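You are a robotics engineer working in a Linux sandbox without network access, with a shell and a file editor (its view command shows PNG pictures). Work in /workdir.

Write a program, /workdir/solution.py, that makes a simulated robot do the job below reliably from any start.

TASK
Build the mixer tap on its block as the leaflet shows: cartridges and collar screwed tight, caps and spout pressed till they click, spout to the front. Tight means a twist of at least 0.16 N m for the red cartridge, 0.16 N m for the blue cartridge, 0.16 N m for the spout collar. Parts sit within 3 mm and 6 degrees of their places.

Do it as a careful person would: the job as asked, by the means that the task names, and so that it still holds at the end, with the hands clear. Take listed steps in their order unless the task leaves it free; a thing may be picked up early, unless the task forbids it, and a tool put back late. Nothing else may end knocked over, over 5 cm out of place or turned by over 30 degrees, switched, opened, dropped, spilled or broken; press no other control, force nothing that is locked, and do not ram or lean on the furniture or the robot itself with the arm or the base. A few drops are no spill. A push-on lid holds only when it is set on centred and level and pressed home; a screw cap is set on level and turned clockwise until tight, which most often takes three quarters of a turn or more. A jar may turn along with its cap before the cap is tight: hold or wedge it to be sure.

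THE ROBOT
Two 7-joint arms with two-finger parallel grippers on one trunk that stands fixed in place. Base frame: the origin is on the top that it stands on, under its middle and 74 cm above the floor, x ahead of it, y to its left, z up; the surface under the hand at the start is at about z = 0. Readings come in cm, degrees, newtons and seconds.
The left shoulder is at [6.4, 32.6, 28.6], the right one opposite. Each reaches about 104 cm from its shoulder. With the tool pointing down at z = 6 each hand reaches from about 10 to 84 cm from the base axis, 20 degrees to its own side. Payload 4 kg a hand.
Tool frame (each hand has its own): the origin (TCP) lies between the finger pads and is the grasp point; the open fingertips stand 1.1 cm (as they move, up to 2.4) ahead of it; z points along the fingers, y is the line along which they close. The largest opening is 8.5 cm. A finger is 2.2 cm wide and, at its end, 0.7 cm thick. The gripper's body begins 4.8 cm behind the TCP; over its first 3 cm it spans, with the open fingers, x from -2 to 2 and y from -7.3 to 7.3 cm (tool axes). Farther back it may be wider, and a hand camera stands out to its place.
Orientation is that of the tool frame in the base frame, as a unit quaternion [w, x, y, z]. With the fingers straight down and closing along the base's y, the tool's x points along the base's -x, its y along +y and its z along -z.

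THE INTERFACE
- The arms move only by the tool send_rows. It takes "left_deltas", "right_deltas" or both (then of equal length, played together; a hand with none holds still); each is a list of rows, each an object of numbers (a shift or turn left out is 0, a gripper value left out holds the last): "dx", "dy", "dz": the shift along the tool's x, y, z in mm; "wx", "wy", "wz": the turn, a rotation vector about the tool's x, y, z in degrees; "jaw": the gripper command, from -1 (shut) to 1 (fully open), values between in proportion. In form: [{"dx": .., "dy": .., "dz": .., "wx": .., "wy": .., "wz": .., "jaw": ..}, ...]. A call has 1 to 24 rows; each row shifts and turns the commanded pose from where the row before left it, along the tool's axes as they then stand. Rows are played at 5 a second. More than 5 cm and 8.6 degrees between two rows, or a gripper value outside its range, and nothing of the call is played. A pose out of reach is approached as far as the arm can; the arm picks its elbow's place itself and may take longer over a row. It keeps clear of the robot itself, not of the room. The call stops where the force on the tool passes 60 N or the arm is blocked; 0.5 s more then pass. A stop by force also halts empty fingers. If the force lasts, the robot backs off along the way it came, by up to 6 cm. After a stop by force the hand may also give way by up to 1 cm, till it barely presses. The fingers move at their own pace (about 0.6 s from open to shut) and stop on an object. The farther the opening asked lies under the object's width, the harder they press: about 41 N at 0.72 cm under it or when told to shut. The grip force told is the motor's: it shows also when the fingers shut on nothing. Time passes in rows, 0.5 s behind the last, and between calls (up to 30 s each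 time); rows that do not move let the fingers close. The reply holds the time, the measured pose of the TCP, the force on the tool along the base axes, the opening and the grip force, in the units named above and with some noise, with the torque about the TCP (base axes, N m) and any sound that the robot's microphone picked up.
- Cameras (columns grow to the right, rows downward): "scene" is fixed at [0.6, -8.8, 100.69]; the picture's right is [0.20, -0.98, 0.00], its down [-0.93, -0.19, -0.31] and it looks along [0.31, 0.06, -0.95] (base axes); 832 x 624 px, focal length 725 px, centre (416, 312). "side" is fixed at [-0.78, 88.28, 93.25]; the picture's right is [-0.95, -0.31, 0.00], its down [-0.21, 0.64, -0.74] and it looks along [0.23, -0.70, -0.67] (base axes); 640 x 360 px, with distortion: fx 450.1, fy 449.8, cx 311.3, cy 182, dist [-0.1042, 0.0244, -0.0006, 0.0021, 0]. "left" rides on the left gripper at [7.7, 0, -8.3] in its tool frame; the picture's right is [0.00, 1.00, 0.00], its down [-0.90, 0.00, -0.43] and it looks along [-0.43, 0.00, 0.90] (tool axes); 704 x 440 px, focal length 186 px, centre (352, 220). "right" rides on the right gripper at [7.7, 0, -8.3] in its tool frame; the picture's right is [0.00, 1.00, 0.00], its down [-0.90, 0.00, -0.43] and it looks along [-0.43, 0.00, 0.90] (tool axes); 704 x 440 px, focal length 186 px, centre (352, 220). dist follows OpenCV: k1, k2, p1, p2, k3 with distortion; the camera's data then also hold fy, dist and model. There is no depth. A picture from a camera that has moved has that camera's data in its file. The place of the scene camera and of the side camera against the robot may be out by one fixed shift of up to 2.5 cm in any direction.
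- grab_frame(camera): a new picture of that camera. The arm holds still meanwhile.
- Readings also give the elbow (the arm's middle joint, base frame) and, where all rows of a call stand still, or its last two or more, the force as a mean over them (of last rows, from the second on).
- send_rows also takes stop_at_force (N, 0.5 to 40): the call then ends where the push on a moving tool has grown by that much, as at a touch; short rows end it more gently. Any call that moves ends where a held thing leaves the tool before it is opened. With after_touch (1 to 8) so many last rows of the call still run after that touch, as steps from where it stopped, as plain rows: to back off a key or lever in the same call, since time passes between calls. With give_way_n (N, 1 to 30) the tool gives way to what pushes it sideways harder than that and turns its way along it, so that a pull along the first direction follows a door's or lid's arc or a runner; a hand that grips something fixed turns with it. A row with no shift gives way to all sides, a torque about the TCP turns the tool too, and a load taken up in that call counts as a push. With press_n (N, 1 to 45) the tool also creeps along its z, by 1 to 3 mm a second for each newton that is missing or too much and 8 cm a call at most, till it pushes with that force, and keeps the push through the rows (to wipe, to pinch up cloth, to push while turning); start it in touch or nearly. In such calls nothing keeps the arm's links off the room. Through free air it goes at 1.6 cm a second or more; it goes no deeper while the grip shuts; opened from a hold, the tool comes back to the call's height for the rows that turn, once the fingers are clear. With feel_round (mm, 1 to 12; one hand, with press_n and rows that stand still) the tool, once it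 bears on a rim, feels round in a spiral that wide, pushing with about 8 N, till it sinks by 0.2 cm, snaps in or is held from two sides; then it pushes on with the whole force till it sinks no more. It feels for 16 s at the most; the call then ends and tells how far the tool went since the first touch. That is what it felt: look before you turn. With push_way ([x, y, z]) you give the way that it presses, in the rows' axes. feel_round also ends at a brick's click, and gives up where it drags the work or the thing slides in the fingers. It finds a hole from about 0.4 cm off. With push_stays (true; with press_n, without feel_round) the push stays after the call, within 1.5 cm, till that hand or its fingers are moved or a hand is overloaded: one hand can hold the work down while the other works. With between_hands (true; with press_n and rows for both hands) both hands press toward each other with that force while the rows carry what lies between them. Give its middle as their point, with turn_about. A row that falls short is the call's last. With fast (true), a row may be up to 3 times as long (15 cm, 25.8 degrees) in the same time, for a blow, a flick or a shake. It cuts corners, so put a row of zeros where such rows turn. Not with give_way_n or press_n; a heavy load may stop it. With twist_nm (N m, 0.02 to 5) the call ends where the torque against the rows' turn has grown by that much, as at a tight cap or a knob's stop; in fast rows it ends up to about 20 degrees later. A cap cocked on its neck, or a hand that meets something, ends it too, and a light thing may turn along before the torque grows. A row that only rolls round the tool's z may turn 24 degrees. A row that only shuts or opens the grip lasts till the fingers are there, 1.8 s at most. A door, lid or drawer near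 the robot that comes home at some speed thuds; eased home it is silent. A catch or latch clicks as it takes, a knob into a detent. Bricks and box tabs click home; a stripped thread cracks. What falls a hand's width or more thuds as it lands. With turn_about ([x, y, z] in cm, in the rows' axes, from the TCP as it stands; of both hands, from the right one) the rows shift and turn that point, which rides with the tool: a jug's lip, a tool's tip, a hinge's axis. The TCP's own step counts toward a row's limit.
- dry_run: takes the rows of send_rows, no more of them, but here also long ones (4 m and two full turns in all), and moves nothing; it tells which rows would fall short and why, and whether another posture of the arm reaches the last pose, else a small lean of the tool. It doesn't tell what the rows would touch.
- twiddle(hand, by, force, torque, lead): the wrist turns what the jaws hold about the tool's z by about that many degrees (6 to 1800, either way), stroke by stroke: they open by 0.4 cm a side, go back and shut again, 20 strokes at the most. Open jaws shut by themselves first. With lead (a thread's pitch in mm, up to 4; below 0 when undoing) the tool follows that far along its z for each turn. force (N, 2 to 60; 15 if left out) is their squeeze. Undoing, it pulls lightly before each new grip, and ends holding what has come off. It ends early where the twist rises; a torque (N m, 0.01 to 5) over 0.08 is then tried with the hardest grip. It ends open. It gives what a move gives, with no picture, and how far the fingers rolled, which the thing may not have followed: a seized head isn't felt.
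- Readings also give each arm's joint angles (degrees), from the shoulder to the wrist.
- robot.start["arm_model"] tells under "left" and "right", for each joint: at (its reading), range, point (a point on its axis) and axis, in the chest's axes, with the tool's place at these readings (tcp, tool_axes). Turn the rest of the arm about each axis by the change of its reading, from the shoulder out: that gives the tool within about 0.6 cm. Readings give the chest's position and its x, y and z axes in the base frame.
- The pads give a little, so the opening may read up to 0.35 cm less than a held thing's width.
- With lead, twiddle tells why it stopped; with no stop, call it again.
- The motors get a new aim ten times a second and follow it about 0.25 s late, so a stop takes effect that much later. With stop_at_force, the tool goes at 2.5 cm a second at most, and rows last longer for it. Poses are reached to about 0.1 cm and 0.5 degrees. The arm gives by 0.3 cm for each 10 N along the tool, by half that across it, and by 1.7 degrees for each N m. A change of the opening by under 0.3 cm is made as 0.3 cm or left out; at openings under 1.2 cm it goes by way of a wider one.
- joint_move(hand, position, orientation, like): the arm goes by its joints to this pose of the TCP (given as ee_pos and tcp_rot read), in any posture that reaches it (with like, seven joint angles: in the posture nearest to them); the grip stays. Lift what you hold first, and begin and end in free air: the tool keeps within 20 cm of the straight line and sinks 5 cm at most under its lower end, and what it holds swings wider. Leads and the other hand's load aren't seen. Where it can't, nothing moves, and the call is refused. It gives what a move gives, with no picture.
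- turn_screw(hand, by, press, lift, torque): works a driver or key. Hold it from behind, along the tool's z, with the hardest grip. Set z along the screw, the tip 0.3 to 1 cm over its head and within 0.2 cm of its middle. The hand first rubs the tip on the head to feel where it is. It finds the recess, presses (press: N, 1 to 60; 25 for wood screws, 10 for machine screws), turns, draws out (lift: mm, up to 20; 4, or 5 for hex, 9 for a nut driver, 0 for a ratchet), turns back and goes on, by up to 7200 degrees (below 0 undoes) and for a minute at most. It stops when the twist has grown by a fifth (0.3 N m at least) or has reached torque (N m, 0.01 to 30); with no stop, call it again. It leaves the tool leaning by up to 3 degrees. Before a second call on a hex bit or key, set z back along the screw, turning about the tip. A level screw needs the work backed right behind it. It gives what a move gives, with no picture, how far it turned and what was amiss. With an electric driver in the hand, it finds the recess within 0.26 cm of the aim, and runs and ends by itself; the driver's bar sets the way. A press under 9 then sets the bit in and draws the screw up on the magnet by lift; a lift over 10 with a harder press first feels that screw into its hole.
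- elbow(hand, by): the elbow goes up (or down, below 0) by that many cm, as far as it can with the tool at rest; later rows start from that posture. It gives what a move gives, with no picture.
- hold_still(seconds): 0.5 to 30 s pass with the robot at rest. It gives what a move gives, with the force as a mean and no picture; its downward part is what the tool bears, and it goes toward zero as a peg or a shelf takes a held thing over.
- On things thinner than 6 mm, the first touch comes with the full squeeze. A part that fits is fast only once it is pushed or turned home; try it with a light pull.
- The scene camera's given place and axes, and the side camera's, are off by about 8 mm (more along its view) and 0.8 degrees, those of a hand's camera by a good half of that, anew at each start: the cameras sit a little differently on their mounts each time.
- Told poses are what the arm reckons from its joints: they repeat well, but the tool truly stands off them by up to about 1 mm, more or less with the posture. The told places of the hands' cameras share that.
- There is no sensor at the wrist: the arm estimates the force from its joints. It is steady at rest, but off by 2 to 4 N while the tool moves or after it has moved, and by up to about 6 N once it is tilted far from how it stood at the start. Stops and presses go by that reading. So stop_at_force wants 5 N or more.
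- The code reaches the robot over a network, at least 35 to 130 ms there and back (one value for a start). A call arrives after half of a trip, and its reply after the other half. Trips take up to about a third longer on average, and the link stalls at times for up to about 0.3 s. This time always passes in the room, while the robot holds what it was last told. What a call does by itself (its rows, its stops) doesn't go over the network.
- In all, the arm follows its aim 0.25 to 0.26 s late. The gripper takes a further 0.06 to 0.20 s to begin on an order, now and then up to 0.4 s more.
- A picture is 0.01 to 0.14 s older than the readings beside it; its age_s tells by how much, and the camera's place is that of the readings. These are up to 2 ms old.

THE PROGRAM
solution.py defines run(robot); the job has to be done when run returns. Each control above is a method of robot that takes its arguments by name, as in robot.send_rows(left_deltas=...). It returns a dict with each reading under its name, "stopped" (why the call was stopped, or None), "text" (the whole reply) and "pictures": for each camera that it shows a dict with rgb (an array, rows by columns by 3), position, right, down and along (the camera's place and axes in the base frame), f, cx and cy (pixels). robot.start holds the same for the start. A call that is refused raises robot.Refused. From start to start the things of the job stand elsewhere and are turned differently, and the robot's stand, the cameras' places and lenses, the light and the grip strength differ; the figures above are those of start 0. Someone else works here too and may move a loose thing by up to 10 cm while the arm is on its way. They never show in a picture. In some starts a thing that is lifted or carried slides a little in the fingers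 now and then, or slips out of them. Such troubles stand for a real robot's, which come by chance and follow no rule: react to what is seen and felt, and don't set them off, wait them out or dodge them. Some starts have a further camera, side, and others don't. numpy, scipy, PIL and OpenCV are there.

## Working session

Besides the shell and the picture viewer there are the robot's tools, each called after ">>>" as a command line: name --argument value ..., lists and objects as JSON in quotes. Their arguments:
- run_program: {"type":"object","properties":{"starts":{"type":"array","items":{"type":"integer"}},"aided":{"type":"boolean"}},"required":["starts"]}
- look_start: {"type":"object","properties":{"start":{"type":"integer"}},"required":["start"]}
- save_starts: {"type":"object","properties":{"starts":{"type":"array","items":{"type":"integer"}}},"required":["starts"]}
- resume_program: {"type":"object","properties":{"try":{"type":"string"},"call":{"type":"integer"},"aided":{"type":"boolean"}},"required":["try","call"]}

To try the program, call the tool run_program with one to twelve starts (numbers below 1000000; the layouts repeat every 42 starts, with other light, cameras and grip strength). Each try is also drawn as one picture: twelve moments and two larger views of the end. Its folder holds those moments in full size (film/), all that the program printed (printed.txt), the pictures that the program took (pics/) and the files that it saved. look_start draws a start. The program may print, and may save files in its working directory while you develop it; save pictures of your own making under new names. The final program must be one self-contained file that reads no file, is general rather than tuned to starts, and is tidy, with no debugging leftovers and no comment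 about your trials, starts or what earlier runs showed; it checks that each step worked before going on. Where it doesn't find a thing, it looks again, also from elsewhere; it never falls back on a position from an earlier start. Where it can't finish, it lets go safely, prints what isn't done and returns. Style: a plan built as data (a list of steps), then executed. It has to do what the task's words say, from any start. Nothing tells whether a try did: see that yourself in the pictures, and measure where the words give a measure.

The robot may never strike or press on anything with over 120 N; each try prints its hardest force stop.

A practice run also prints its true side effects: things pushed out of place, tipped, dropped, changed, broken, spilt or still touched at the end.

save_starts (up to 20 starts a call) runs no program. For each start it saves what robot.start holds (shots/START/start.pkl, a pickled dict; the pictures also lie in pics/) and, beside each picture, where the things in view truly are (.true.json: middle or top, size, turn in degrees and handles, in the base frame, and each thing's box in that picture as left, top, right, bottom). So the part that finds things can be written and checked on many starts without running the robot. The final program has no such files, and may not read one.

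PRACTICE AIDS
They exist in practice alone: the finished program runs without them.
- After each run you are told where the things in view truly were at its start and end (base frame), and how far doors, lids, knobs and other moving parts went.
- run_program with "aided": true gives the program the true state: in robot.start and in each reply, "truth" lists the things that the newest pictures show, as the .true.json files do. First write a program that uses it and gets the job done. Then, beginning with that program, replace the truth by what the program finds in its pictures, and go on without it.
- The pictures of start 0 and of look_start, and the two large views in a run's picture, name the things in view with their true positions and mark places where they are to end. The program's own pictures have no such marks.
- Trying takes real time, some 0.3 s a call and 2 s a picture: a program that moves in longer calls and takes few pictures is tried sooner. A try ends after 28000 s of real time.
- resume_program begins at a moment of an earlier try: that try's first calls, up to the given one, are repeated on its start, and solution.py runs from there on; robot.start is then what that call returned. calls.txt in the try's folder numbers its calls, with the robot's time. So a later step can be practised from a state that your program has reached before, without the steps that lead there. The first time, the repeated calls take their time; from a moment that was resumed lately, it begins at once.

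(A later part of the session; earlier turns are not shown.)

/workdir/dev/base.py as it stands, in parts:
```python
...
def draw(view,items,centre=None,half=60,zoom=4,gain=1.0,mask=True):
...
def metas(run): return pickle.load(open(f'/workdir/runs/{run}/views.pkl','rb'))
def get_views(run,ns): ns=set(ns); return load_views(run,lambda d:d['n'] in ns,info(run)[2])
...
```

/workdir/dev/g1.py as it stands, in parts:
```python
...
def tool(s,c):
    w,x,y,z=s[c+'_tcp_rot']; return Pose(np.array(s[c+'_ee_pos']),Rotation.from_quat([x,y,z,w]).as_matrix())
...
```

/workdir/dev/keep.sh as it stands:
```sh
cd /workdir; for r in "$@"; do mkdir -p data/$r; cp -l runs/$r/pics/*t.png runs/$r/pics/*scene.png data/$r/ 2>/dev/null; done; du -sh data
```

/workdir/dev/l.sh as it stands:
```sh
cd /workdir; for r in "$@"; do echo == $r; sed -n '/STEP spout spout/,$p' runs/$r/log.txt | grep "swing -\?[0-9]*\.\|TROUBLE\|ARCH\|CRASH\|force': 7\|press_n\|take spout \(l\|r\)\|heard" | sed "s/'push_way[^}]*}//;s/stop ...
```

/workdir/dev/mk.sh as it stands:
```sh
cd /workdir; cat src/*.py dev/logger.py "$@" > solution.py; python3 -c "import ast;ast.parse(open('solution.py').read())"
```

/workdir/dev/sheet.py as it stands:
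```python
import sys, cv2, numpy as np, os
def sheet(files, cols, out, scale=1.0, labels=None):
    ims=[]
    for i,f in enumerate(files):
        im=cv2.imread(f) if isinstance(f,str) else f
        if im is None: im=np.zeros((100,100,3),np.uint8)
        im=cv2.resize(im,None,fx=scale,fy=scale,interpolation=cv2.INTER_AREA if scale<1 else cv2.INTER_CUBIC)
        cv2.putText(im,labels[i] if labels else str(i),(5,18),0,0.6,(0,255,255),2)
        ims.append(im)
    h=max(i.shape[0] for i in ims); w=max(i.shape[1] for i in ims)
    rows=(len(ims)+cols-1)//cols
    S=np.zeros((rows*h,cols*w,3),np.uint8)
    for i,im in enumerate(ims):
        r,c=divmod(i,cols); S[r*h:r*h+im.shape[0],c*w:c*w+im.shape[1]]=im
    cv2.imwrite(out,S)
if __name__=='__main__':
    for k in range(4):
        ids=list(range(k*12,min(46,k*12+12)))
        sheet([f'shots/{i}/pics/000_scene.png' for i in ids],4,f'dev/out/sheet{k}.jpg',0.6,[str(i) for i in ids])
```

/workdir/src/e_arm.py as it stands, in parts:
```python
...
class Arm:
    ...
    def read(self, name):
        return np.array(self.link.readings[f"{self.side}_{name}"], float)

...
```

>>> resume_program --try "041_start29" --call 784 --aided true

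```text
start 29: the program ran to its end; ended at 1655 s after 81 calls; force stops 0; side effects: none; picture: runs/047_start29/film.png
truly, at the start (base frame, cm): mixer body middle [33.6, -10.1, 3.6], turned -82.0 degrees; inlet filter middle [47.0, 29.8, 1.6], turned 135.0 degrees; valve seal middle [21.1, 18.2, 1.5], turned -101.0 degrees; chrome shroud middle [26.3, 11.1, 3.8], turned -77.0 degrees; cross handle middle [38.0, 12.2, 1.9], turned 92.0 degrees; inlet filter middle [23.4, -48.1, 0.9], turned 92.0 degrees; valve seal middle [22.5, -29.1, 0.5], turned 164.0 degrees; chrome shroud middle [35.2, -43.7, 3.8], turned -88.0 degrees; cross handle middle [49.0, -27.7, 1.6], turned 35.0 degrees; spout seal middle [30.9, 27.5, 1.5], turned -46.0 degrees; spout bush middle [45.1, 12.9, 1.8], turned -40.0 degrees; red cartridge middle [31.8, 14.8, 4.0], turned 91.0 degrees; red index cap middle [24.7, 24.3, 1.7], turned -19.0 degrees; blue cartridge middle [34.8, -33.2, 4.0], turned 92.0 degrees; blue index cap middle [27.2, -42.6, 1.7], turned 49.0 degrees; spout collar middle [46.6, 21.7, 2.0], turned -75.0 degrees
truly, at the end (base frame, cm): mixer body middle [33.5, -10.1, 3.6], turned -83.0 degrees; inlet filter middle [32.4, -1.3, 4.6], turned 77.0 degrees; valve seal middle [32.3, -1.2, 5.7], turned -114.0 degrees; chrome shroud middle [32.4, -1.2, 6.8], turned -80.0 degrees; cross handle middle [32.4, -1.2, 10.5], turned 97.0 degrees; inlet filter middle [34.7, -19.0, 4.6], turned -24.0 degrees; valve seal middle [34.6, -19.1, 5.7], turned 164.0 degrees; chrome shroud middle [34.8, -19.0, 6.8], turned -40.0 degrees; cross handle middle [34.7, -19.1, 10.5], turned 99.0 degrees; spout seal middle [33.6, -10.2, 4.5], turned -95.0 degrees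; spout bush middle [33.6, -10.2, 5.8], turned -72.0 degrees; red cartridge middle [32.4, -1.2, 9.3], turned 129.0 degrees; red index cap middle [32.4, -1.2, 12.1], turned -41.0 degrees; blue cartridge middle [34.7, -19.1, 9.3], turned -179.0 degrees; blue index cap middle [34.7, -19.1, 12.1], turned 96.0 degrees; spout collar middle [33.5, -10.1, 6.4], turned -77.0 degrees
The tap is built.
```

>>> resume_program --try "041_start31" --call 913 --aided true

```text
start 31: the program ran to its end; ended at 1858 s after 67 calls; force stops 0; side effects: none; picture: runs/048_start31/film.png
truly, at the start (base frame, cm): mixer body middle [21.6, -15.0, 3.6], turned 172.0 degrees; inlet filter middle [17.9, 26.0, 0.6], turned 83.0 degrees; valve seal middle [22.0, 13.5, 1.5], turned -171.0 degrees; chrome shroud middle [24.1, 29.4, 2.0], turned 9.0 degrees; cross handle middle [36.2, 11.9, 1.9], turned -85.0 degrees; inlet filter middle [21.0, -42.1, 1.0], turned 11.0 degrees; valve seal middle [32.9, -41.5, 1.5], turned -27.0 degrees; chrome shroud middle [31.5, -50.9, 3.8], turned 73.0 degrees; cross handle middle [45.7, -40.9, 1.9], turned -134.0 degrees; spout seal middle [31.5, 18.7, 1.5], turned -136.0 degrees; spout bush middle [45.3, 6.4, 0.8], turned 77.0 degrees; red cartridge middle [28.3, 10.4, 4.0], turned 95.0 degrees; red index cap middle [19.9, 20.7, 1.7], turned 95.0 degrees; blue cartridge middle [32.4, -37.4, 4.0], turned 95.0 degrees; blue index cap middle [25.9, -49.0, 1.7], turned 95.0 degrees; spout collar middle [40.8, 22.6, 2.0], turned 77.0 degrees
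truly, at the end (base frame, cm): mixer body middle [21.6, -15.0, 3.6], turned 172.0 degrees; inlet filter middle [30.6, -16.2, 4.6], turned 56.0 degrees; valve seal middle [30.6, -16.3, 5.7], turned -179.0 degrees; chrome shroud middle [12.8, -13.8, 6.8], turned 17.0 degrees; cross handle middle [12.8, -13.7, 10.5], turned -98.0 degrees; inlet filter middle [12.7, -13.7, 4.6], turned 118.0 degrees; valve seal middle [12.8, -13.8, 5.7], turned 55.0 degrees; chrome shroud middle [30.6, -16.3, 6.8], turned 146.0 degrees; cross handle middle [26.0, -15.3, 5.0], turned -84.0 degrees; spout seal middle [21.6, -14.9, 4.5], turned -161.0 degrees; spout bush middle [21.7, -15.0, 5.8], turned 100.0 degrees; red cartridge middle [30.6, -16.2, 9.3], turned 148.0 degrees; red index cap middle [19.9, 20.7, 1.7], turned 95.0 degrees; blue cartridge middle [12.7, -13.7, 9.3], turned -147.0 degrees; blue index cap middle [12.7, -13.7, 12.1], turned -154.0 degrees; spout collar middle [21.6, -15.0, 6.4], turned 159.0 degrees
Stopped the spout is not to be seen
```

```bash
cd /workdir && sh dev/l.sh 047_start29 048_start31; sh dev/keep.sh 047_start29 048_start31
```

```text
== 047_start29
take spout right [ 50.32 -44.12   9.55] tilt 0 tool 0 hold [ 0.    0.   13.14] cost 0.1 | true None
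799 r f [50.26, -44.14, 14.13] F [-0.1, -1.9, 0.7] o 3.15 0 
  swing 2.4 was 0.0 1s
829 r f [33.56, -10.11, 22.55] F [0.8, 0.4, -0.6] o 1.78 26 STOP
830 r f [33.56, -10.09, 22.54] F [0.9, 0.4, -0.2] o 1.78 26 STOP
  swing -6.8 was 2.4 0s
854 r f [33.6, -10.08, 20.43] F [-0.4, -0.6, 0.9] o 1.78 26 STOP
855 r f [33.63, -10.04, 20.42] F [-1.2, -1.8, 0.8] o 1.78 26 STOP
858 r press_n': 18,  [33.86, -9.91, 20.3] F [-2.2, -3.8, 16.2] o 1.78 26 
859 r press_n': 28,  [34.23, -10.06, 19.43] F [5.2, -3.9, 21.5] o 1.78 26  heard: snap
== 048_start31
TROUBLE in locate_spout : the spout is not to be seen
3.8G	data
```

```bash
cd /workdir && grep "FITTED" runs/047_start29/log.txt; head -14 runs/048_start31/log.txt | cut -c1-170; grep -n -A12 "STEP spout spout" runs/041_start31/log.txt | head -16 | cut -c1-150; sed -n '/^def locate_spout/,/^def locate(/p' src/g_stock.py; sed -n '/^def find_spout/,/^def /p' src/d_search.py
```

```text
  FITTED spout None socket [ 33.59 -10.09]
STEP spout spout t 1703.0 cpu 2
785 r joint  t 1705.3 [39.11, -52.3, 17.76] F [-1.1, 0.3, 1.1] Tz 0.02 o 1.17 0 q [-30  19   0 109   0  52  30] 
786 pic spout 977_right.png
787 r joint  t 1707.7 [51.8, -52.41, 19.93] F [-1.3, 0.0, -0.6] Tz -0.01 o 1.17 0 q [-16  37  -1  77  13  76  51] 
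788 pic spout 979_right.png
789 r send_  t 1708.8 [51.86, -52.4, 23.75] F [-1.3, 2.4, -0.5] Tz 0.07 o 1.17 0 
790 r joint  t 1712.0 [43.37, -35.05, 23.75] F [-0.6, -1.8, -0.7] Tz 0.02 o 1.17 0 q [ -3  13   1 105   0  62   4] 
791 r send_  t 1713.1 [43.31, -35.04, 17.67] F [-1.2, 0.0, -0.4] Tz -0.04 o 1.17 0 
792 pic spout 984_right.png
793 r joint  t 1716.2 [35.21, -37.42, 19.79] F [2.4, 1.5, -1.3] Tz 0.02 o 1.17 0 q [ -7   7   2 122   0  51   9] 
794 pic spout 986_right.png
795 r joint  t 1717.8 [43.5, -32.6, 19.67] F [-0.7, 0.3, 1.6] Tz 0.02 o 1.17 0 q [  0  16   0 109   0  54  19] 
796 pic spout 988_right.png
797 r joint  t 1719.3 [34.76, -26.28, 19.75] F [1.8, 0.2, 2.0] Tz 0.04 o 1.17 0 q [  9   7  -5 122   1  51   6] 
1086:STEP spout spout t 1696.2 cpu 109
1087-914 l joint  t 1700.2 [46.87, 26.55, 19.91] F [-0.6, 1.1, 2.1] Tz -0.04 o 1.17 0 q [ 16  21  13 102  -8  59 -60] 
1088-915 l joint  t 1704.0 [24.37, 59.24, 24.0] F [1.4, 0.5, 2.5] Tz -0.06 o 1.17 0 q [-53   6   3 113  -1  61   1] 
1089-916 r joint  t 1706.6 [36.11, -55.42, 19.68] F [-2.5, -1.0, -1.7] Tz 0.04 o 1.17 0 q [-36  16   0 109   0  54  37] 
1090-917 pic spout 978_right.png
1091-918 r joint  t 1709.0 [50.79, -55.52, 17.69] F [-1.8, 1.5, 0.6] Tz 0.04 o 1.17 0 q [-28  33  -1  87   1  61  66] 
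1092-919 pic spout 980_right.png
1093-920 r send_  t 1710.1 [50.79, -55.55, 22.21] F [-1.3, 2.0, 1.0] Tz 0.13 o 1.17 0 
1094-921 r joint  t 1713.7 [41.92, -38.68, 22.28] F [1.8, 0.9, -1.1] Tz -0.02 o 1.17 0 q [ -8  13   1 108   0  59   9] 
1095-922 r send_  t 1714.9 [41.93, -38.7, 17.71] F [-1.3, 0.1, 2.6] Tz 0.05 o 1.17 0 
1096-923 pic spout 985_right.png
1097-spout [ 48.15 -47.62   1.  ] 0.0 -180.2 1.57
1098-take spout right [ 48.15 -47.62   9.55] tilt 0 tool 0 hold [ 0.    0.   13.14] cost 0.2 | true None
def locate_spout(bench):
    """The spout in its holder, or else where it has fallen on its way to the block."""
    holder = bench.mats[1](HOLDER_PLACE)
    for radius, aside, share in ((9, 0, 0.4), (14, 45, 0.9), (14, -45, -0.1)):
        spout = find_spout(bench.mats[1], ring_of_views(bench, holder + 9 * UP, radius, 26, near_sides(bench, holder) + aside))
        if spout.merit < FAIR:
            place = holder + share * (bench.block.p - holder)
            views = ring_of_views(bench, place, 7, 28, near_sides(bench, place))
            arch = find_fallen_spout(place + grid(16.5, 5.5), prepare(bench, views, False)).pose([BEND, 0, STEM])
            spout = find_fallen_spout([arch], prepare(bench, ring_of_views(bench, arch, 9, 22, near_sides(bench, arch)), False))
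        if spout.merit > FAIR:
            bench.parts = [spout] + [part for part in bench.parts if part.kind is not SPOUT]
            return spout
    raise Lost("the spout is not to be seen")


def locate(bench, kind):
```

View /workdir/runs/048_start31/film.png

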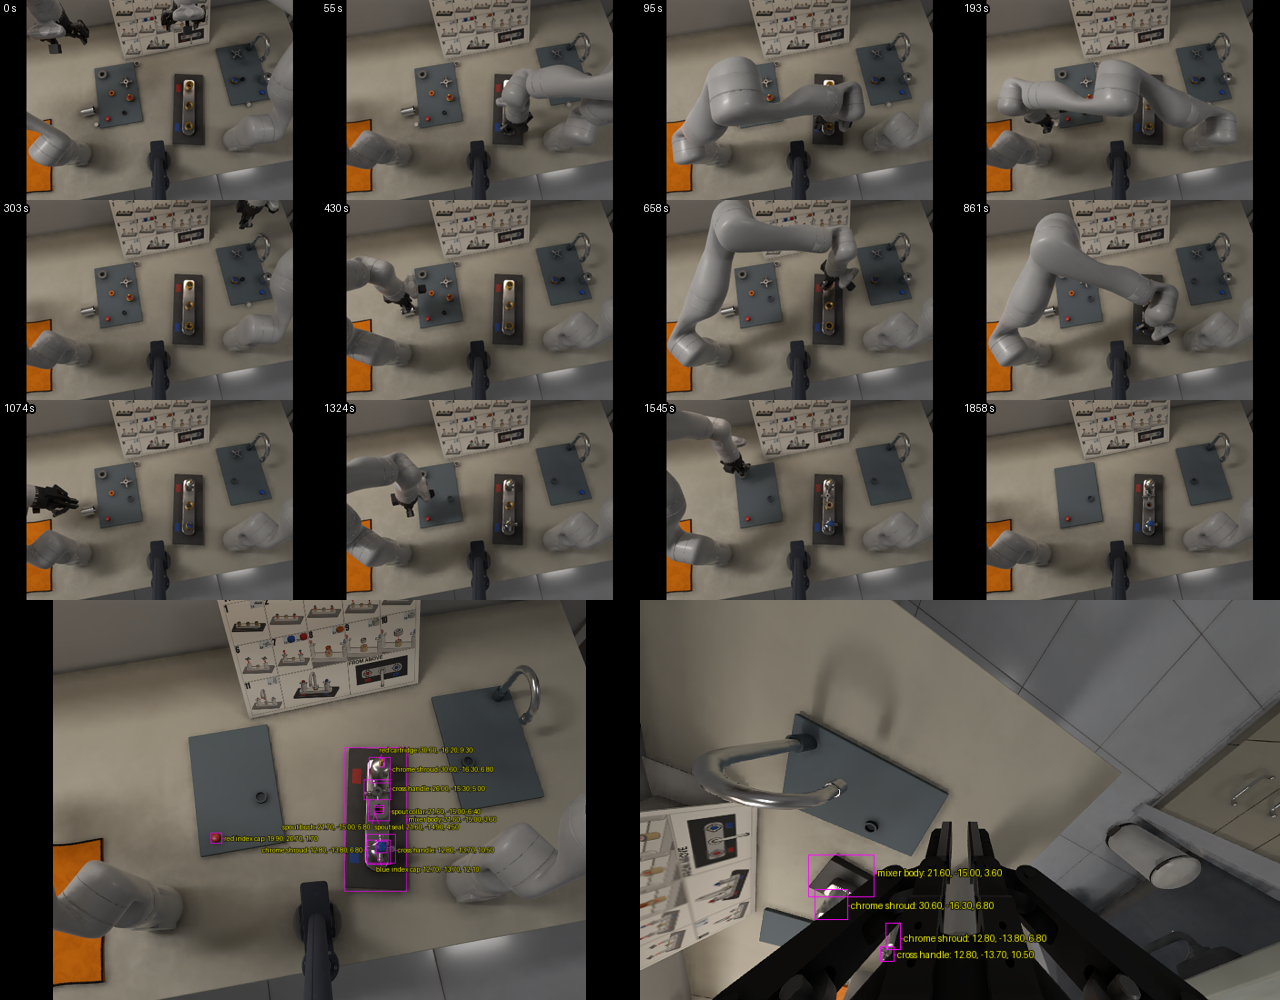

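```bash
cd /workdir; uptime; sed -n '/^take spout/,$p' runs/047_start29/log.txt | cut -c1-125 | head -36; cat > dev/e32.py <<'E'
exec(open('/workdir/dev/base.py').read())
run='047_start29'
M=[d for d in metas(run) if d['tag']=='swing']
V=get_views(run,[d['n'] for d in M]); print(len(V))
ims=[draw(v,[],v.tool([0,0,6]),(45,75),3,mask=False) for v in V]
cv2.imwrite('/tmp/a.png',np.vstack([np.hstack(ims[:6]),np.hstack(ims[-6:])]))
E
python3 dev/e32.py
```

```text
 20:01:05 up 23:15,  0 users,  load average: 0.26, 0.22, 0.14
take spout right [ 50.32 -44.12   9.55] tilt 0 tool 0 hold [ 0.    0.   13.14] cost 0.1 | true None
795 r send_  t 1574.5 [43.34, -35.12, 19.2] F [0.7, 0.1, -2.0] Tz 0.03 o 1.15 0 
796 r joint  t 1576.1 [50.31, -44.21, 22.29] F [-1.0, 0.2, -0.3] Tz -0.03 o 1.15 0 q [-13  24   2  91  -1  64  17] 
797 r send_  t 1577.2 [50.32, -44.17, 22.32] F [-1.0, 0.6, -0.1] Tz 0.02 o 3.15 0 
798 pic take spout 861_right.png
  sighted [-0.08 -0.  ] 0.46
799 r send_ {'stop_at_force': 7} t 1582.8 [50.26, -44.14, 14.13] F [-0.1, -1.9, 0.7] Tz -0.01 o 3.15 0 
800 r send_  t 1584.0 [50.34, -44.11, 14.23] F [0.1, -1.0, 0.2] Tz 0.03 o 1.78 27 
801 r send_  t 1586.4 [50.3, -44.13, 22.44] F [-0.1, -1.2, -2.9] Tz 0.01 o 1.78 26 
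802 r send_  t 1587.3 [50.33, -44.06, 23.86] F [-0.5, -1.2, -2.8] Tz -0.08 o 1.78 26 
803 r joint  t 1590.5 [33.61, -10.07, 23.86] F [2.0, -3.1, -4.4] Tz 0.03 o 1.78 25 q [ 38  11  -2 107   0  61 -32] 
804 r send_  t 1591.4 [33.62, -10.11, 23.55] F [2.0, -1.4, -2.8] Tz 0.06 o 1.78 26 
805 pic over spout 868_right.png
806 r send_ {'stop_at_force': 14} t 1592.4 [33.62, -10.11, 23.56] F [2.1, -1.4, -2.8] Tz 0.07 o 1.78 26 
  lined up; spins 1
807 r send_  t 1593.6 [34.28, -12.56, 23.5] F [0.2, 1.2, -2.0] Tz 0.0 o 1.78 26 
808 pic swing 871_right.png
809 r send_  t 1595.3 [39.56, -9.36, 23.45] F [-2.1, -3.1, -1.6] Tz 0.03 o 1.78 26 
810 pic swing 873_right.png
811 r send_  t 1597.0 [34.52, -7.49, 23.52] F [1.3, -0.5, -2.8] Tz -0.02 o 1.78 26 
812 pic swing 875_right.png
813 r send_  t 1598.3 [33.76, -10.05, 23.5] F [1.5, 0.4, -3.2] Tz -0.02 o 1.78 26 
814 r send_  t 1599.3 [34.37, -12.55, 23.52] F [0.5, -0.5, -1.8] Tz 0.0 o 1.78 26 
815 pic swing 878_right.png
816 r send_  t 1601.1 [39.71, -9.31, 23.51] F [-1.0, -1.4, -2.0] Tz 0.15 o 1.78 26 
817 pic swing 880_right.png
818 r send_  t 1602.7 [34.71, -7.41, 23.47] F [2.1, -2.2, -0.9] Tz -0.01 o 1.78 26 
819 pic swing 882_right.png
820 r send_  t 1604.0 [33.58, -10.12, 23.52] F [-0.1, 0.3, -4.3] Tz 0.09 o 1.78 26 
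821 r send_  t 1605.0 [34.18, -12.55, 23.5] F [-0.4, 0.6, -1.8] Tz -0.19 o 1.78 26 
822 pic swing 885_right.png
823 r send_  t 1606.8 [39.56, -9.38, 23.42] F [0.0, -1.9, -3.0] Tz 0.03 o 1.78 26 
824 pic swing 887_right.png
825 r send_  t 1608.5 [34.59, -7.44, 23.5] F [1.5, -2.6, -3.2] Tz 0.01 o 1.78 25 
826 pic swing 889_right.png
827 r send_  t 1609.8 [33.66, -10.15, 23.5] F [0.2, 1.2, -2.1] Tz 0.09 o 1.78 26 
15
```

View /tmp/a.png

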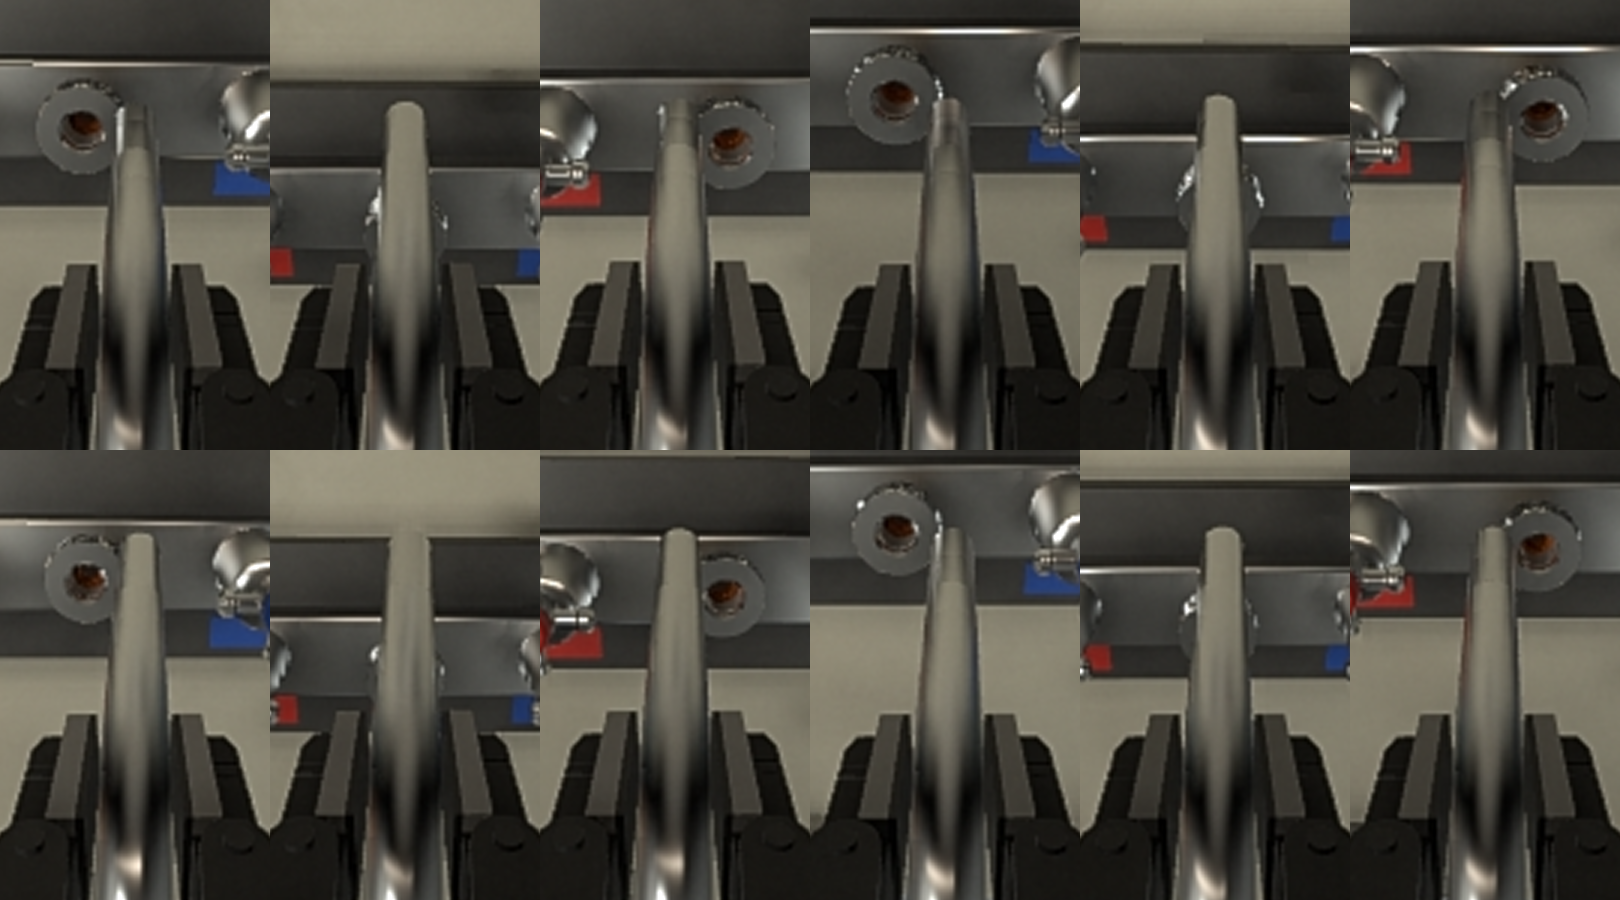

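```bash
cd /workdir && sed -n '/^827 /,$p' runs/047_start29/log.txt | grep -v " pic " | sed "s/'push_way[^}]*}//" | cut -c1-175 | head -40; python3 -c "
import cv2
im=cv2.imread('runs/047_start29/film.png'); cv2.imwrite('/tmp/a.png',im[600:])"
```

```text
827 r send_  t 1609.8 [33.66, -10.15, 23.5] F [0.2, 1.2, -2.1] Tz 0.09 o 1.78 26 
  swing 2.4 was 0.0 1s
828 r send_ {'stop_at_force': 14} t 1611.3 [33.64, -10.04, 22.57] F [0.6, -0.5, -2.7] Tz 0.04 o 1.78 26 stopped in row 5 (right hand): the force on the tool changed by as much
829 r send_ {'stop_at_force': 7} t 1612.7 [33.56, -10.11, 22.55] F [0.8, 0.4, -0.6] Tz 0.03 o 1.78 26 stopped in row 4 (right hand): the force on the tool changed by as much a
830 r send_ {'stop_at_force': 7} t 1614.0 [33.56, -10.09, 22.54] F [0.9, 0.4, -0.2] Tz 0.07 o 1.78 26 stopped in row 4 (right hand): the force on the tool changed by as much a
831 r send_  t 1615.1 [33.6, -10.1, 25.6] F [-0.6, -0.4, -4.3] Tz -0.13 o 1.78 26 
832 r joint  t 1616.0 [33.59, -10.1, 25.59] F [-0.6, -0.4, -4.4] Tz -0.12 o 1.78 26 q [ 39   9  -2 107   2  62 -34] 
834 r send_ {'stop_at_force': 14} t 1617.1 [33.59, -10.1, 25.59] F [-0.7, -0.4, -4.4] Tz -0.13 o 1.78 26 
  lined up; spins 1
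835 r send_  t 1618.1 [34.17, -12.57, 25.51] F [-1.4, 0.5, -1.2] Tz 0.0 o 1.78 26 
837 r send_  t 1619.9 [39.5, -9.34, 25.51] F [-0.5, -1.7, -2.5] Tz 0.13 o 1.78 25 
839 r send_  t 1621.5 [34.5, -7.49, 25.58] F [1.3, -1.0, -2.6] Tz 0.0 o 1.78 26 
841 r send_  t 1622.8 [33.76, -10.07, 25.57] F [0.7, -0.9, -1.0] Tz -0.03 o 1.78 26 
842 r send_  t 1623.9 [34.44, -12.57, 25.54] F [-0.2, 0.1, -1.8] Tz -0.22 o 1.78 26 
844 r send_  t 1625.7 [39.69, -9.35, 25.47] F [0.2, -3.1, -2.9] Tz 0.13 o 1.78 26 
846 r send_  t 1627.2 [34.72, -7.46, 25.54] F [1.1, -1.7, -1.3] Tz 0.05 o 1.78 26 
848 r send_  t 1628.6 [33.77, -10.08, 25.62] F [0.5, 0.1, -1.9] Tz -0.22 o 1.78 25 
  swing -6.8 was 2.4 0s
849 r send_ {'stop_at_force': 14} t 1630.4 [33.57, -10.13, 22.98] F [-0.5, -1.5, -0.3] Tz 0.04 o 1.78 26 
850 r send_  t 1631.2 [33.58, -10.13, 23.03] F [-0.5, -1.5, -0.3] Tz 0.04 o 1.78 26 
851 r send_  t 1632.0 [33.58, -10.13, 23.02] F [-0.5, -1.5, -0.3] Tz 0.04 o 1.78 25 
852 r send_  t 1632.9 [33.69, -10.08, 22.98] F [-1.0, -2.0, -0.8] Tz -0.01 o 1.78 25 
853 r send_  t 1633.7 [33.68, -10.09, 22.99] F [-0.9, -2.0, -0.8] Tz -0.01 o 1.78 26 
854 r send_ {'stop_at_force': 7} t 1637.7 [33.6, -10.08, 20.43] F [-0.4, -0.6, 0.9] Tz -0.01 o 1.78 26 stopped in row 17 (right hand): the force on the tool changed by as much
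855 r send_ {'stop_at_force': 7} t 1639.1 [33.63, -10.04, 20.42] F [-1.2, -1.8, 0.8] Tz -0.04 o 1.78 26 stopped in row 4 (right hand): the force on the tool changed by as much
856 r send_ {'stop_at_force': 14} t 1640.0 [33.69, -10.13, 20.41] F [-0.8, -2.6, 0.1] Tz -0.04 o 1.78 26 
857 r send_  t 1640.8 [33.7, -10.12, 20.4] F [-1.0, -3.0, -0.1] Tz -0.04 o 1.78 25 
858 r send_ {'press_n': 18,  t 1642.6 [33.86, -9.91, 20.3] F [-2.2, -3.8, 16.2] Tz -0.06 o 1.78 26 
859 r send_ {'press_n': 28,  t 1644.5 [34.23, -10.06, 19.43] F [5.2, -3.9, 21.5] Tz 0.02 o 1.78 26  heard: snap
860 r send_  t 1646.3 [34.23, -10.06, 19.43] F [1.6, -0.9, 1.2] Tz -0.02 o 2.73 0 
861 r send_  t 1648.3 [33.82, -10.03, 27.74] F [0.7, -0.1, -1.3] Tz -0.1 o 2.73 0 
862 r send_  t 1649.4 [33.84, -10.01, 27.78] F [1.1, -0.5, -0.9] Tz -0.12 o 1.5 0 
  FITTED spout None socket [ 33.59 -10.09]
864 r joint  t 1652.4 [39.71, -37.67, 25.9] F [1.7, -0.8, -0.9] Tz -0.04 o 1.5 0 q [ -6   9   4 106  -2  68 -13] 
865 r joint  t 1655.2 [24.28, -59.27, 23.97] F [1.8, -0.9, -0.4] Tz 0.1 o 1.5 0 q [-52   6   4 113  -1  61   1] 
END t 1655.2 cpu 5
```

View /tmp/a.png

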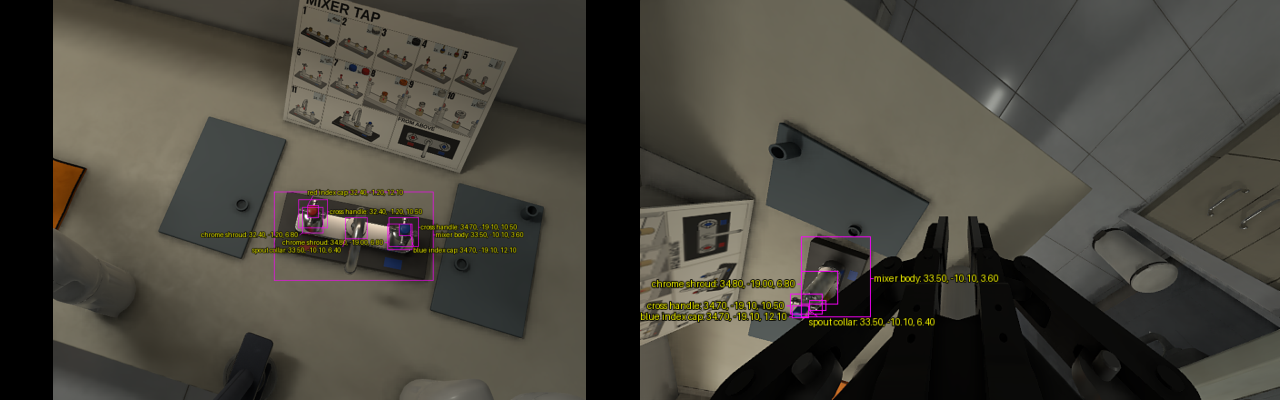

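```bash
cd /workdir && sh dev/mk.sh dev/spy.py; rm -rf data/02[4-9]* data/03[0-6]*; df -h . | tail -1
```

```text
/dev/vda        252G   12G   70G  14% /
```

>>> run_program --starts '[33,34,36,38,39,43]'

```text
start 33: the program ran to its end; ended at 1521 s after 815 calls; force stops 0; side effects: none; picture: runs/049_start33/film.png
truly, at the start (base frame, cm): mixer body middle [21.6, -6.9, 3.6], turned 108.0 degrees; inlet filter middle [36.7, 26.7, 1.6], turned -85.0 degrees; valve seal middle [47.9, 24.8, 0.5], turned -88.0 degrees; chrome shroud middle [37.2, 22.2, 3.8], turned 92.0 degrees; cross handle middle [20.1, 16.2, 1.9], turned 83.0 degrees; inlet filter middle [36.1, -27.0, 1.6], turned -178.0 degrees; valve seal middle [27.9, -28.4, 1.5], turned 167.0 degrees; chrome shroud middle [32.6, -39.5, 3.8], turned -87.0 degrees; cross handle middle [43.2, -30.5, 1.9], turned 47.0 degrees; spout seal middle [34.6, 33.6, 1.1], turned 100.0 degrees; spout bush middle [28.7, 26.2, 1.8], turned -65.0 degrees; red cartridge middle [28.3, 17.7, 4.0], turned 91.0 degrees; red index cap middle [20.5, 28.5, 1.7], turned 91.0 degrees; blue cartridge middle [32.0, -29.0, 4.0], turned 93.0 degrees; blue index cap middle [24.4, -41.5, 1.7], turned -119.0 degrees; spout collar middle [42.6, 28.0, 2.0], turned 91.0 degrees
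truly, at the end (base frame, cm): mixer body middle [21.6, -6.9, 3.6], turned 108.0 degrees; valve seal middle [24.4, -15.4, 5.7], turned -150.0 degrees; chrome shroud middle [24.5, -15.5, 6.8], turned 36.0 degrees; cross handle middle [18.8, 1.6, 10.5], turned 109.0 degrees; inlet filter middle [24.4, -15.5, 4.6], turned -157.0 degrees; valve seal middle [18.8, 1.7, 5.7], turned -128.0 degrees; chrome shroud middle [18.8, 1.7, 6.8], turned 1.0 degrees; cross handle middle [24.4, -15.4, 10.5], turned 107.0 degrees; spout seal middle [21.6, -6.9, 4.5], turned -111.0 degrees; spout bush middle [21.6, -6.9, 5.8], turned -116.0 degrees; red cartridge middle [24.4, -15.5, 9.3], turned 139.0 degrees; red index cap middle [24.4, -15.5, 12.1], turned 59.0 degrees; blue cartridge middle [18.8, 1.6, 9.3], turned -134.0 degrees; blue index cap middle [18.8, 1.6, 12.1], turned 107.0 degrees; spout collar middle [21.6, -6.9, 6.4], turned 101.0 degrees; swan-neck spout middle [26.3, -5.3, 13.8], turned 108.0 degrees
The tap is built.

start 34: the program ran to its end; ended at 1585 s after 845 calls; force stops 0; side effects: none; picture: runs/049_start34/film.png
truly, at the start (base frame, cm): mixer body middle [31.1, -7.8, 3.6], turned -1.0 degrees; inlet filter middle [39.5, 11.1, 0.6], turned 127.0 degrees; valve seal middle [35.7, 25.6, 1.5], turned -15.0 degrees; chrome shroud middle [23.0, 21.5, 3.8], turned 136.0 degrees; cross handle middle [36.7, 18.2, 1.9], turned 104.0 degrees; inlet filter middle [37.7, -26.9, 0.6], turned -81.0 degrees; valve seal middle [22.0, -27.2, 0.9], turned 171.0 degrees; chrome shroud middle [37.1, -34.1, 3.8], turned 167.0 degrees; cross handle middle [47.9, -38.9, 1.6], turned 106.0 degrees; spout seal middle [25.9, 15.8, 1.5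], turned -173.0 degrees; spout bush middle [45.9, 18.6, 1.8], turned -151.0 degrees; red cartridge middle [30.0, 16.7, 4.0], turned 90.0 degrees; red index cap middle [22.5, 27.7, 1.7], turned 90.0 degrees; blue cartridge middle [29.5, -32.8, 4.0], turned 86.0 degrees; blue index cap middle [22.0, -44.6, 1.7], turned 155.0 degrees; spout collar middle [44.0, 28.3, 2.0], turned 48.0 degrees
truly, at the end (base frame, cm): mixer body middle [31.1, -7.8, 3.6], turned -1.0 degrees; inlet filter middle [22.1, -7.5, 4.6], turned 86.0 degrees; valve seal middle [22.1, -7.6, 5.7], turned -68.0 degrees; chrome shroud middle [22.1, -7.6, 6.8], turned 126.0 degrees; cross handle middle [22.1, -7.6, 10.5], turned 89.0 degrees; inlet filter middle [40.1, -8.0, 4.6], turned -56.0 degrees; valve seal middle [40.2, -8.0, 5.7], turned 25.0 degrees; chrome shroud middle [40.1, -8.0, 6.8], turned -155.0 degrees; cross handle middle [40.1, -8.0, 10.5], turned -1.0 degrees; spout seal middle [31.1, -7.8, 4.5], turned 165.0 degrees; spout bush middle [31.1, -7.8, 5.8], turned 178.0 degrees; red cartridge middle [22.1, -7.6, 9.3], turned 118.0 degrees; red index cap middle [22.1, -7.6, 12.1], turned 79.0 degrees; blue cartridge middle [40.1, -8.0, 9.3], turned -155.0 degrees; blue index cap middle [40.1, -8.0, 12.1], turned -7.0 degrees; spout collar middle [31.1, -7.8, 6.4], turned 114.0 degrees
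The tap is built.

start 36: the program ran to its end; ended at 1694 s after 884 calls; force stops 0; side effects: none; picture: runs/049_start36/film.png
truly, at the start (base frame, cm): 
truly, at the end (base frame, cm): mixer body middle [33.6, -8.2, 3.6], turned 176.0 degrees; valve seal middle [42.6, -8.9, 5.7], turned 71.0 degrees; chrome shroud middle [24.7, -7.6, 6.8], turned -39.0 degrees; cross handle middle [24.6, -7.6, 10.5], turned 176.0 degrees; inlet filter middle [42.5, -8.8, 4.6], turned -39.0 degrees; valve seal middle [24.6, -7.5, 5.7], turned 136.0 degrees; chrome shroud middle [42.6, -8.9, 6.8], turned -32.0 degrees; cross handle middle [42.5, -8.9, 10.5], turned -95.0 degrees; spout seal middle [33.6, -8.3, 4.5], turned -32.0 degrees; spout bush middle [33.6, -8.3, 5.8], turned -120.0 degrees; red cartridge middle [42.5, -8.9, 9.3], turned 151.0 degrees; red index cap middle [42.5, -8.9, 12.1], turned -12.0 degrees; blue cartridge middle [24.6, -7.6, 9.3], turned -144.0 degrees; blue index cap middle [24.6, -7.6, 12.1], turned -91.0 degrees; spout collar middle [33.6, -8.2, 6.4], turned 169.0 degrees; swan-neck spout middle [33.9, -3.2, 13.8], turned 176.0 degrees
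The tap is built.

start 38: the program ran to its end; ended at 1547 s after 815 calls; force stops 0; side effects: none; picture: runs/049_start38/film.png
truly, at the start (base frame, cm): mixer body middle [31.5, 3.0, 3.6], turned -66.0 degrees; inlet filter middle [24.6, 30.9, 1.6], turned -171.0 degrees; valve seal middle [19.8, 36.8, 0.5], turned -128.0 degrees; chrome shroud middle [40.1, 36.1, 3.8], turned 69.0 degrees; cross handle middle [31.6, 39.3, 1.9], turned -165.0 degrees; inlet filter middle [35.9, -22.9, 1.6], turned -159.0 degrees; valve seal middle [19.9, -36.6, 0.5], turned -67.0 degrees; chrome shroud middle [25.8, -31.3, 3.8], turned -95.0 degrees; cross handle middle [44.1, -27.5, 1.9], turned -56.0 degrees; spout seal middle [50.2, 26.4, 1.0], turned -48.0 degrees; spout bush middle [43.4, 28.1, 1.8], turned 55.0 degrees; red cartridge middle [31.2, 26.9, 4.0], turned 85.0 degrees; red index cap middle [24.8, 38.6, 1.7], turned 85.0 degrees; blue cartridge middle [26.8, -20.9, 4.0], turned 85.0 degrees; blue index cap middle [19.7, -30.1, 1.7], turned 102.0 degrees; spout collar middle [46.6, 35.5, 2.0], turned 85.0 degrees
truly, at the end (base frame, cm): mixer body middle [31.5, 3.0, 3.6], turned -66.0 degrees; inlet filter middle [27.9, 11.2, 4.6], turned 148.0 degrees; valve seal middle [27.8, 11.2, 5.7], turned 119.0 degrees; chrome shroud middle [35.1, -5.3, 6.8], turned 13.0 degrees; cross handle middle [27.8, 11.2, 10.5], turned 114.0 degrees; inlet filter middle [35.2, -5.3, 4.6], turned -135.0 degrees; chrome shroud middle [27.9, 11.2, 6.8], turned -72.0 degrees; cross handle middle [35.1, -5.2, 10.5], turned -66.0 degrees; spout seal middle [31.5, 3.1, 4.5], turned -3.0 degrees; spout bush middle [31.5, 3.0, 5.8], turned 19.0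 degrees; red cartridge middle [27.8, 11.2, 9.3], turned 130.0 degrees; red index cap middle [27.8, 11.2, 12.1], turned -71.0 degrees; blue cartridge middle [35.2, -5.2, 9.3], turned 166.0 degrees; blue index cap middle [35.2, -5.2, 12.1], turned 127.0 degrees; spout collar middle [31.5, 3.0, 6.4], turned 79.0 degrees; swan-neck spout middle [27.0, 0.9, 13.8], turned -65.0 degrees
The tap is built.

start 39: the program ran to its end; ended at 1866 s after 985 calls; force stops 0; side effects: none; picture: runs/049_start39/film.png
truly, at the start (base frame, cm): mixer body middle [32.2, -12.1, 3.6], turned -42.0 degrees; inlet filter middle [46.7, 6.7, 1.6], turned -38.0 degrees; valve seal middle [21.9, 6.8, 0.5], turned 56.0 degrees; chrome shroud middle [33.4, 18.7, 3.8], turned 31.0 degrees; cross handle middle [39.0, 9.9, 1.9], turned -64.0 degrees; inlet filter middle [22.9, -41.5, 1.6], turned 65.0 degrees; valve seal middle [41.6, -33.9, 1.5], turned 117.0 degrees; chrome shroud middle [22.2, -47.8, 3.8], turned 169.0 degrees; cross handle middle [35.2, -34.9, 1.9], turned 83.0 degrees; spout seal middle [52.9, 23.5, 1.2], turned 93.0 degrees; spout bush middle [27.1, 8.2, 1.8], turned 159.0 degrees; red cartridge middle [32.4, 11.2, 4.0], turned 85.0 degrees; red index cap middle [25.9, 22.9, 1.7], turned 85.0 degrees; blue cartridge middle [26.4, -35.6, 4.0], turned 82.0 degrees; blue index cap middle [17.5, -45.4, 1.7], turned 82.0 degrees; spout collar middle [45.8, 18.7, 2.0], turned -178.0 degrees
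truly, at the end (base frame, cm): mixer body middle [32.2, -12.1, 3.6], turned -42.0 degrees; inlet filter middle [38.8, -18.1, 4.6], turned -68.0 degrees; valve seal middle [25.5, -6.0, 5.7], turned 57.0 degrees; chrome shroud middle [25.5, -6.1, 6.8], turned -1.0 degrees; cross handle middle [38.8, -18.1, 10.5], turned -133.0 degrees; inlet filter middle [25.5, -6.0, 4.6], turned 128.0 degrees; valve seal middle [38.9, -18.2, 5.7], turned 141.0 degrees; chrome shroud middle [38.8, -18.1, 6.8], turned 104.0 degrees; cross handle middle [25.5, -6.0, 10.5], turned 137.0 degrees; spout seal middle [32.2, -12.1, 4.5], turned 98.0 degrees; spout bush middle [32.2, -12.1, 5.8], turned 147.0 degrees; red cartridge middle [25.5, -6.0, 9.3], turned -64.0 degrees; red index cap middle [25.5, -6.0, 12.1], turned 74.0 degrees; blue cartridge middle [38.8, -18.1, 9.3], turned -70.0 degrees; blue index cap middle [38.8, -18.1, 12.1], turned 62.0 degrees; spout collar middle [32.2, -12.1, 6.4], turned -170.0 degrees
red cartridge (red socket): the red cartridge has slipped; trying again
chrome shroud (red socket): the chrome shroud is not where it was seen; trying again
spout collar (spout socket): the spout collar has slipped; trying again
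The tap is built.

start 43: the program ran to its end; ended at 2318 s after 1160 calls; force stops 0; side effects: none; picture: runs/049_start43/film.png
truly, at the start (base frame, cm): mixer body middle [28.3, -9.8, 3.6], turned -179.0 degrees; inlet filter middle [18.7, 8.7, 0.6], turned -77.0 degrees; valve seal middle [18.4, 20.5, 1.5], turned -127.0 degrees; chrome shroud middle [30.4, 20.7, 3.8], turned 24.0 degrees; cross handle middle [37.4, 16.0, 1.9], turned -87.0 degrees; inlet filter middle [22.8, -29.6, 0.6], turned 61.0 degrees; valve seal middle [52.8, -35.0, 0.5], turned -143.0 degrees; chrome shroud middle [31.7, -41.5, 3.8], turned -145.0 degrees; cross handle middle [48.1, -28.3, 1.2], turned 106.0 degrees; spout seal middle [29.7, 10.1, 1.1], turned 114.0 degrees; spout bush middle [40.1, 32.5, 1.2], turned -175.0 degrees; red cartridge middle [29.5, 14.7, 4.0], turned 93.0 degrees; red index cap middle [21.4, 25.3, 1.7], turned 93.0 degrees; blue cartridge middle [32.7, -34.3, 4.0], turned 92.0 degrees; blue index cap middle [25.7, -45.6, 1.7], turned 92.0 degrees; spout collar middle [43.4, 25.5, 2.0], turned 93.0 degrees
truly, at the end (base frame, cm): mixer body middle [28.3, -9.8, 3.6], turned -179.0 degrees; inlet filter middle [37.3, -9.7, 4.6], turned -70.0 degrees; valve seal middle [19.3, -10.0, 5.7], turned 96.0 degrees; chrome shroud middle [37.3, -9.7, 6.8], turned -155.0 degrees; cross handle middle [37.3, -9.7, 10.5], turned -70.0 degrees; inlet filter middle [19.3, -9.9, 4.6], turned 73.0 degrees; valve seal middle [37.3, -9.7, 5.7], turned -86.0 degrees; chrome shroud middle [19.3, -9.9, 6.8], turned -74.0 degrees; cross handle middle [19.3, -9.9, 10.5], turned -178.0 degrees; spout seal middle [28.3, -9.7, 4.5], turned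 180.0 degrees; spout bush middle [28.3, -9.9, 5.8], turned -63.0 degrees; red cartridge middle [37.3, -9.7, 9.3], turned -176.0 degrees; red index cap middle [37.3, -9.7, 12.1], turned 56.0 degrees; blue cartridge middle [19.3, -9.9, 9.3], turned -154.0 degrees; blue index cap middle [19.3, -9.9, 12.1], turned -32.0 degrees; spout collar middle [28.3, -9.8, 6.4], turned 175.0 degrees
valve seal (blue socket): the valve seal does not go into the bore; trying again
valve seal (blue socket): the valve seal has slipped; trying again
chrome shroud (red socket): the chrome shroud has slid in the fingers; trying again
blue index cap (blue socket): the blue index cap has slipped; trying again
spout (spout socket): the spout has slipped; trying again
spout (spout socket): there is no way to take the spout; trying again
spout (spout socket): there is no way to take the spout; trying again
spout (spout socket): there is no way to take the spout; trying again
spout (spout socket): there is no way to take the spout; trying again
spout (spout socket): there is no way to take the spout; trying again
spout (spout socket): there is no way to take the spout; trying again
spout (spout socket): there is no way to take the spout; trying again
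spout (spout socket): there is no way to take the spout; trying again
Stopped: there is no way to take the spout. Not done: spout (spout socket)
```

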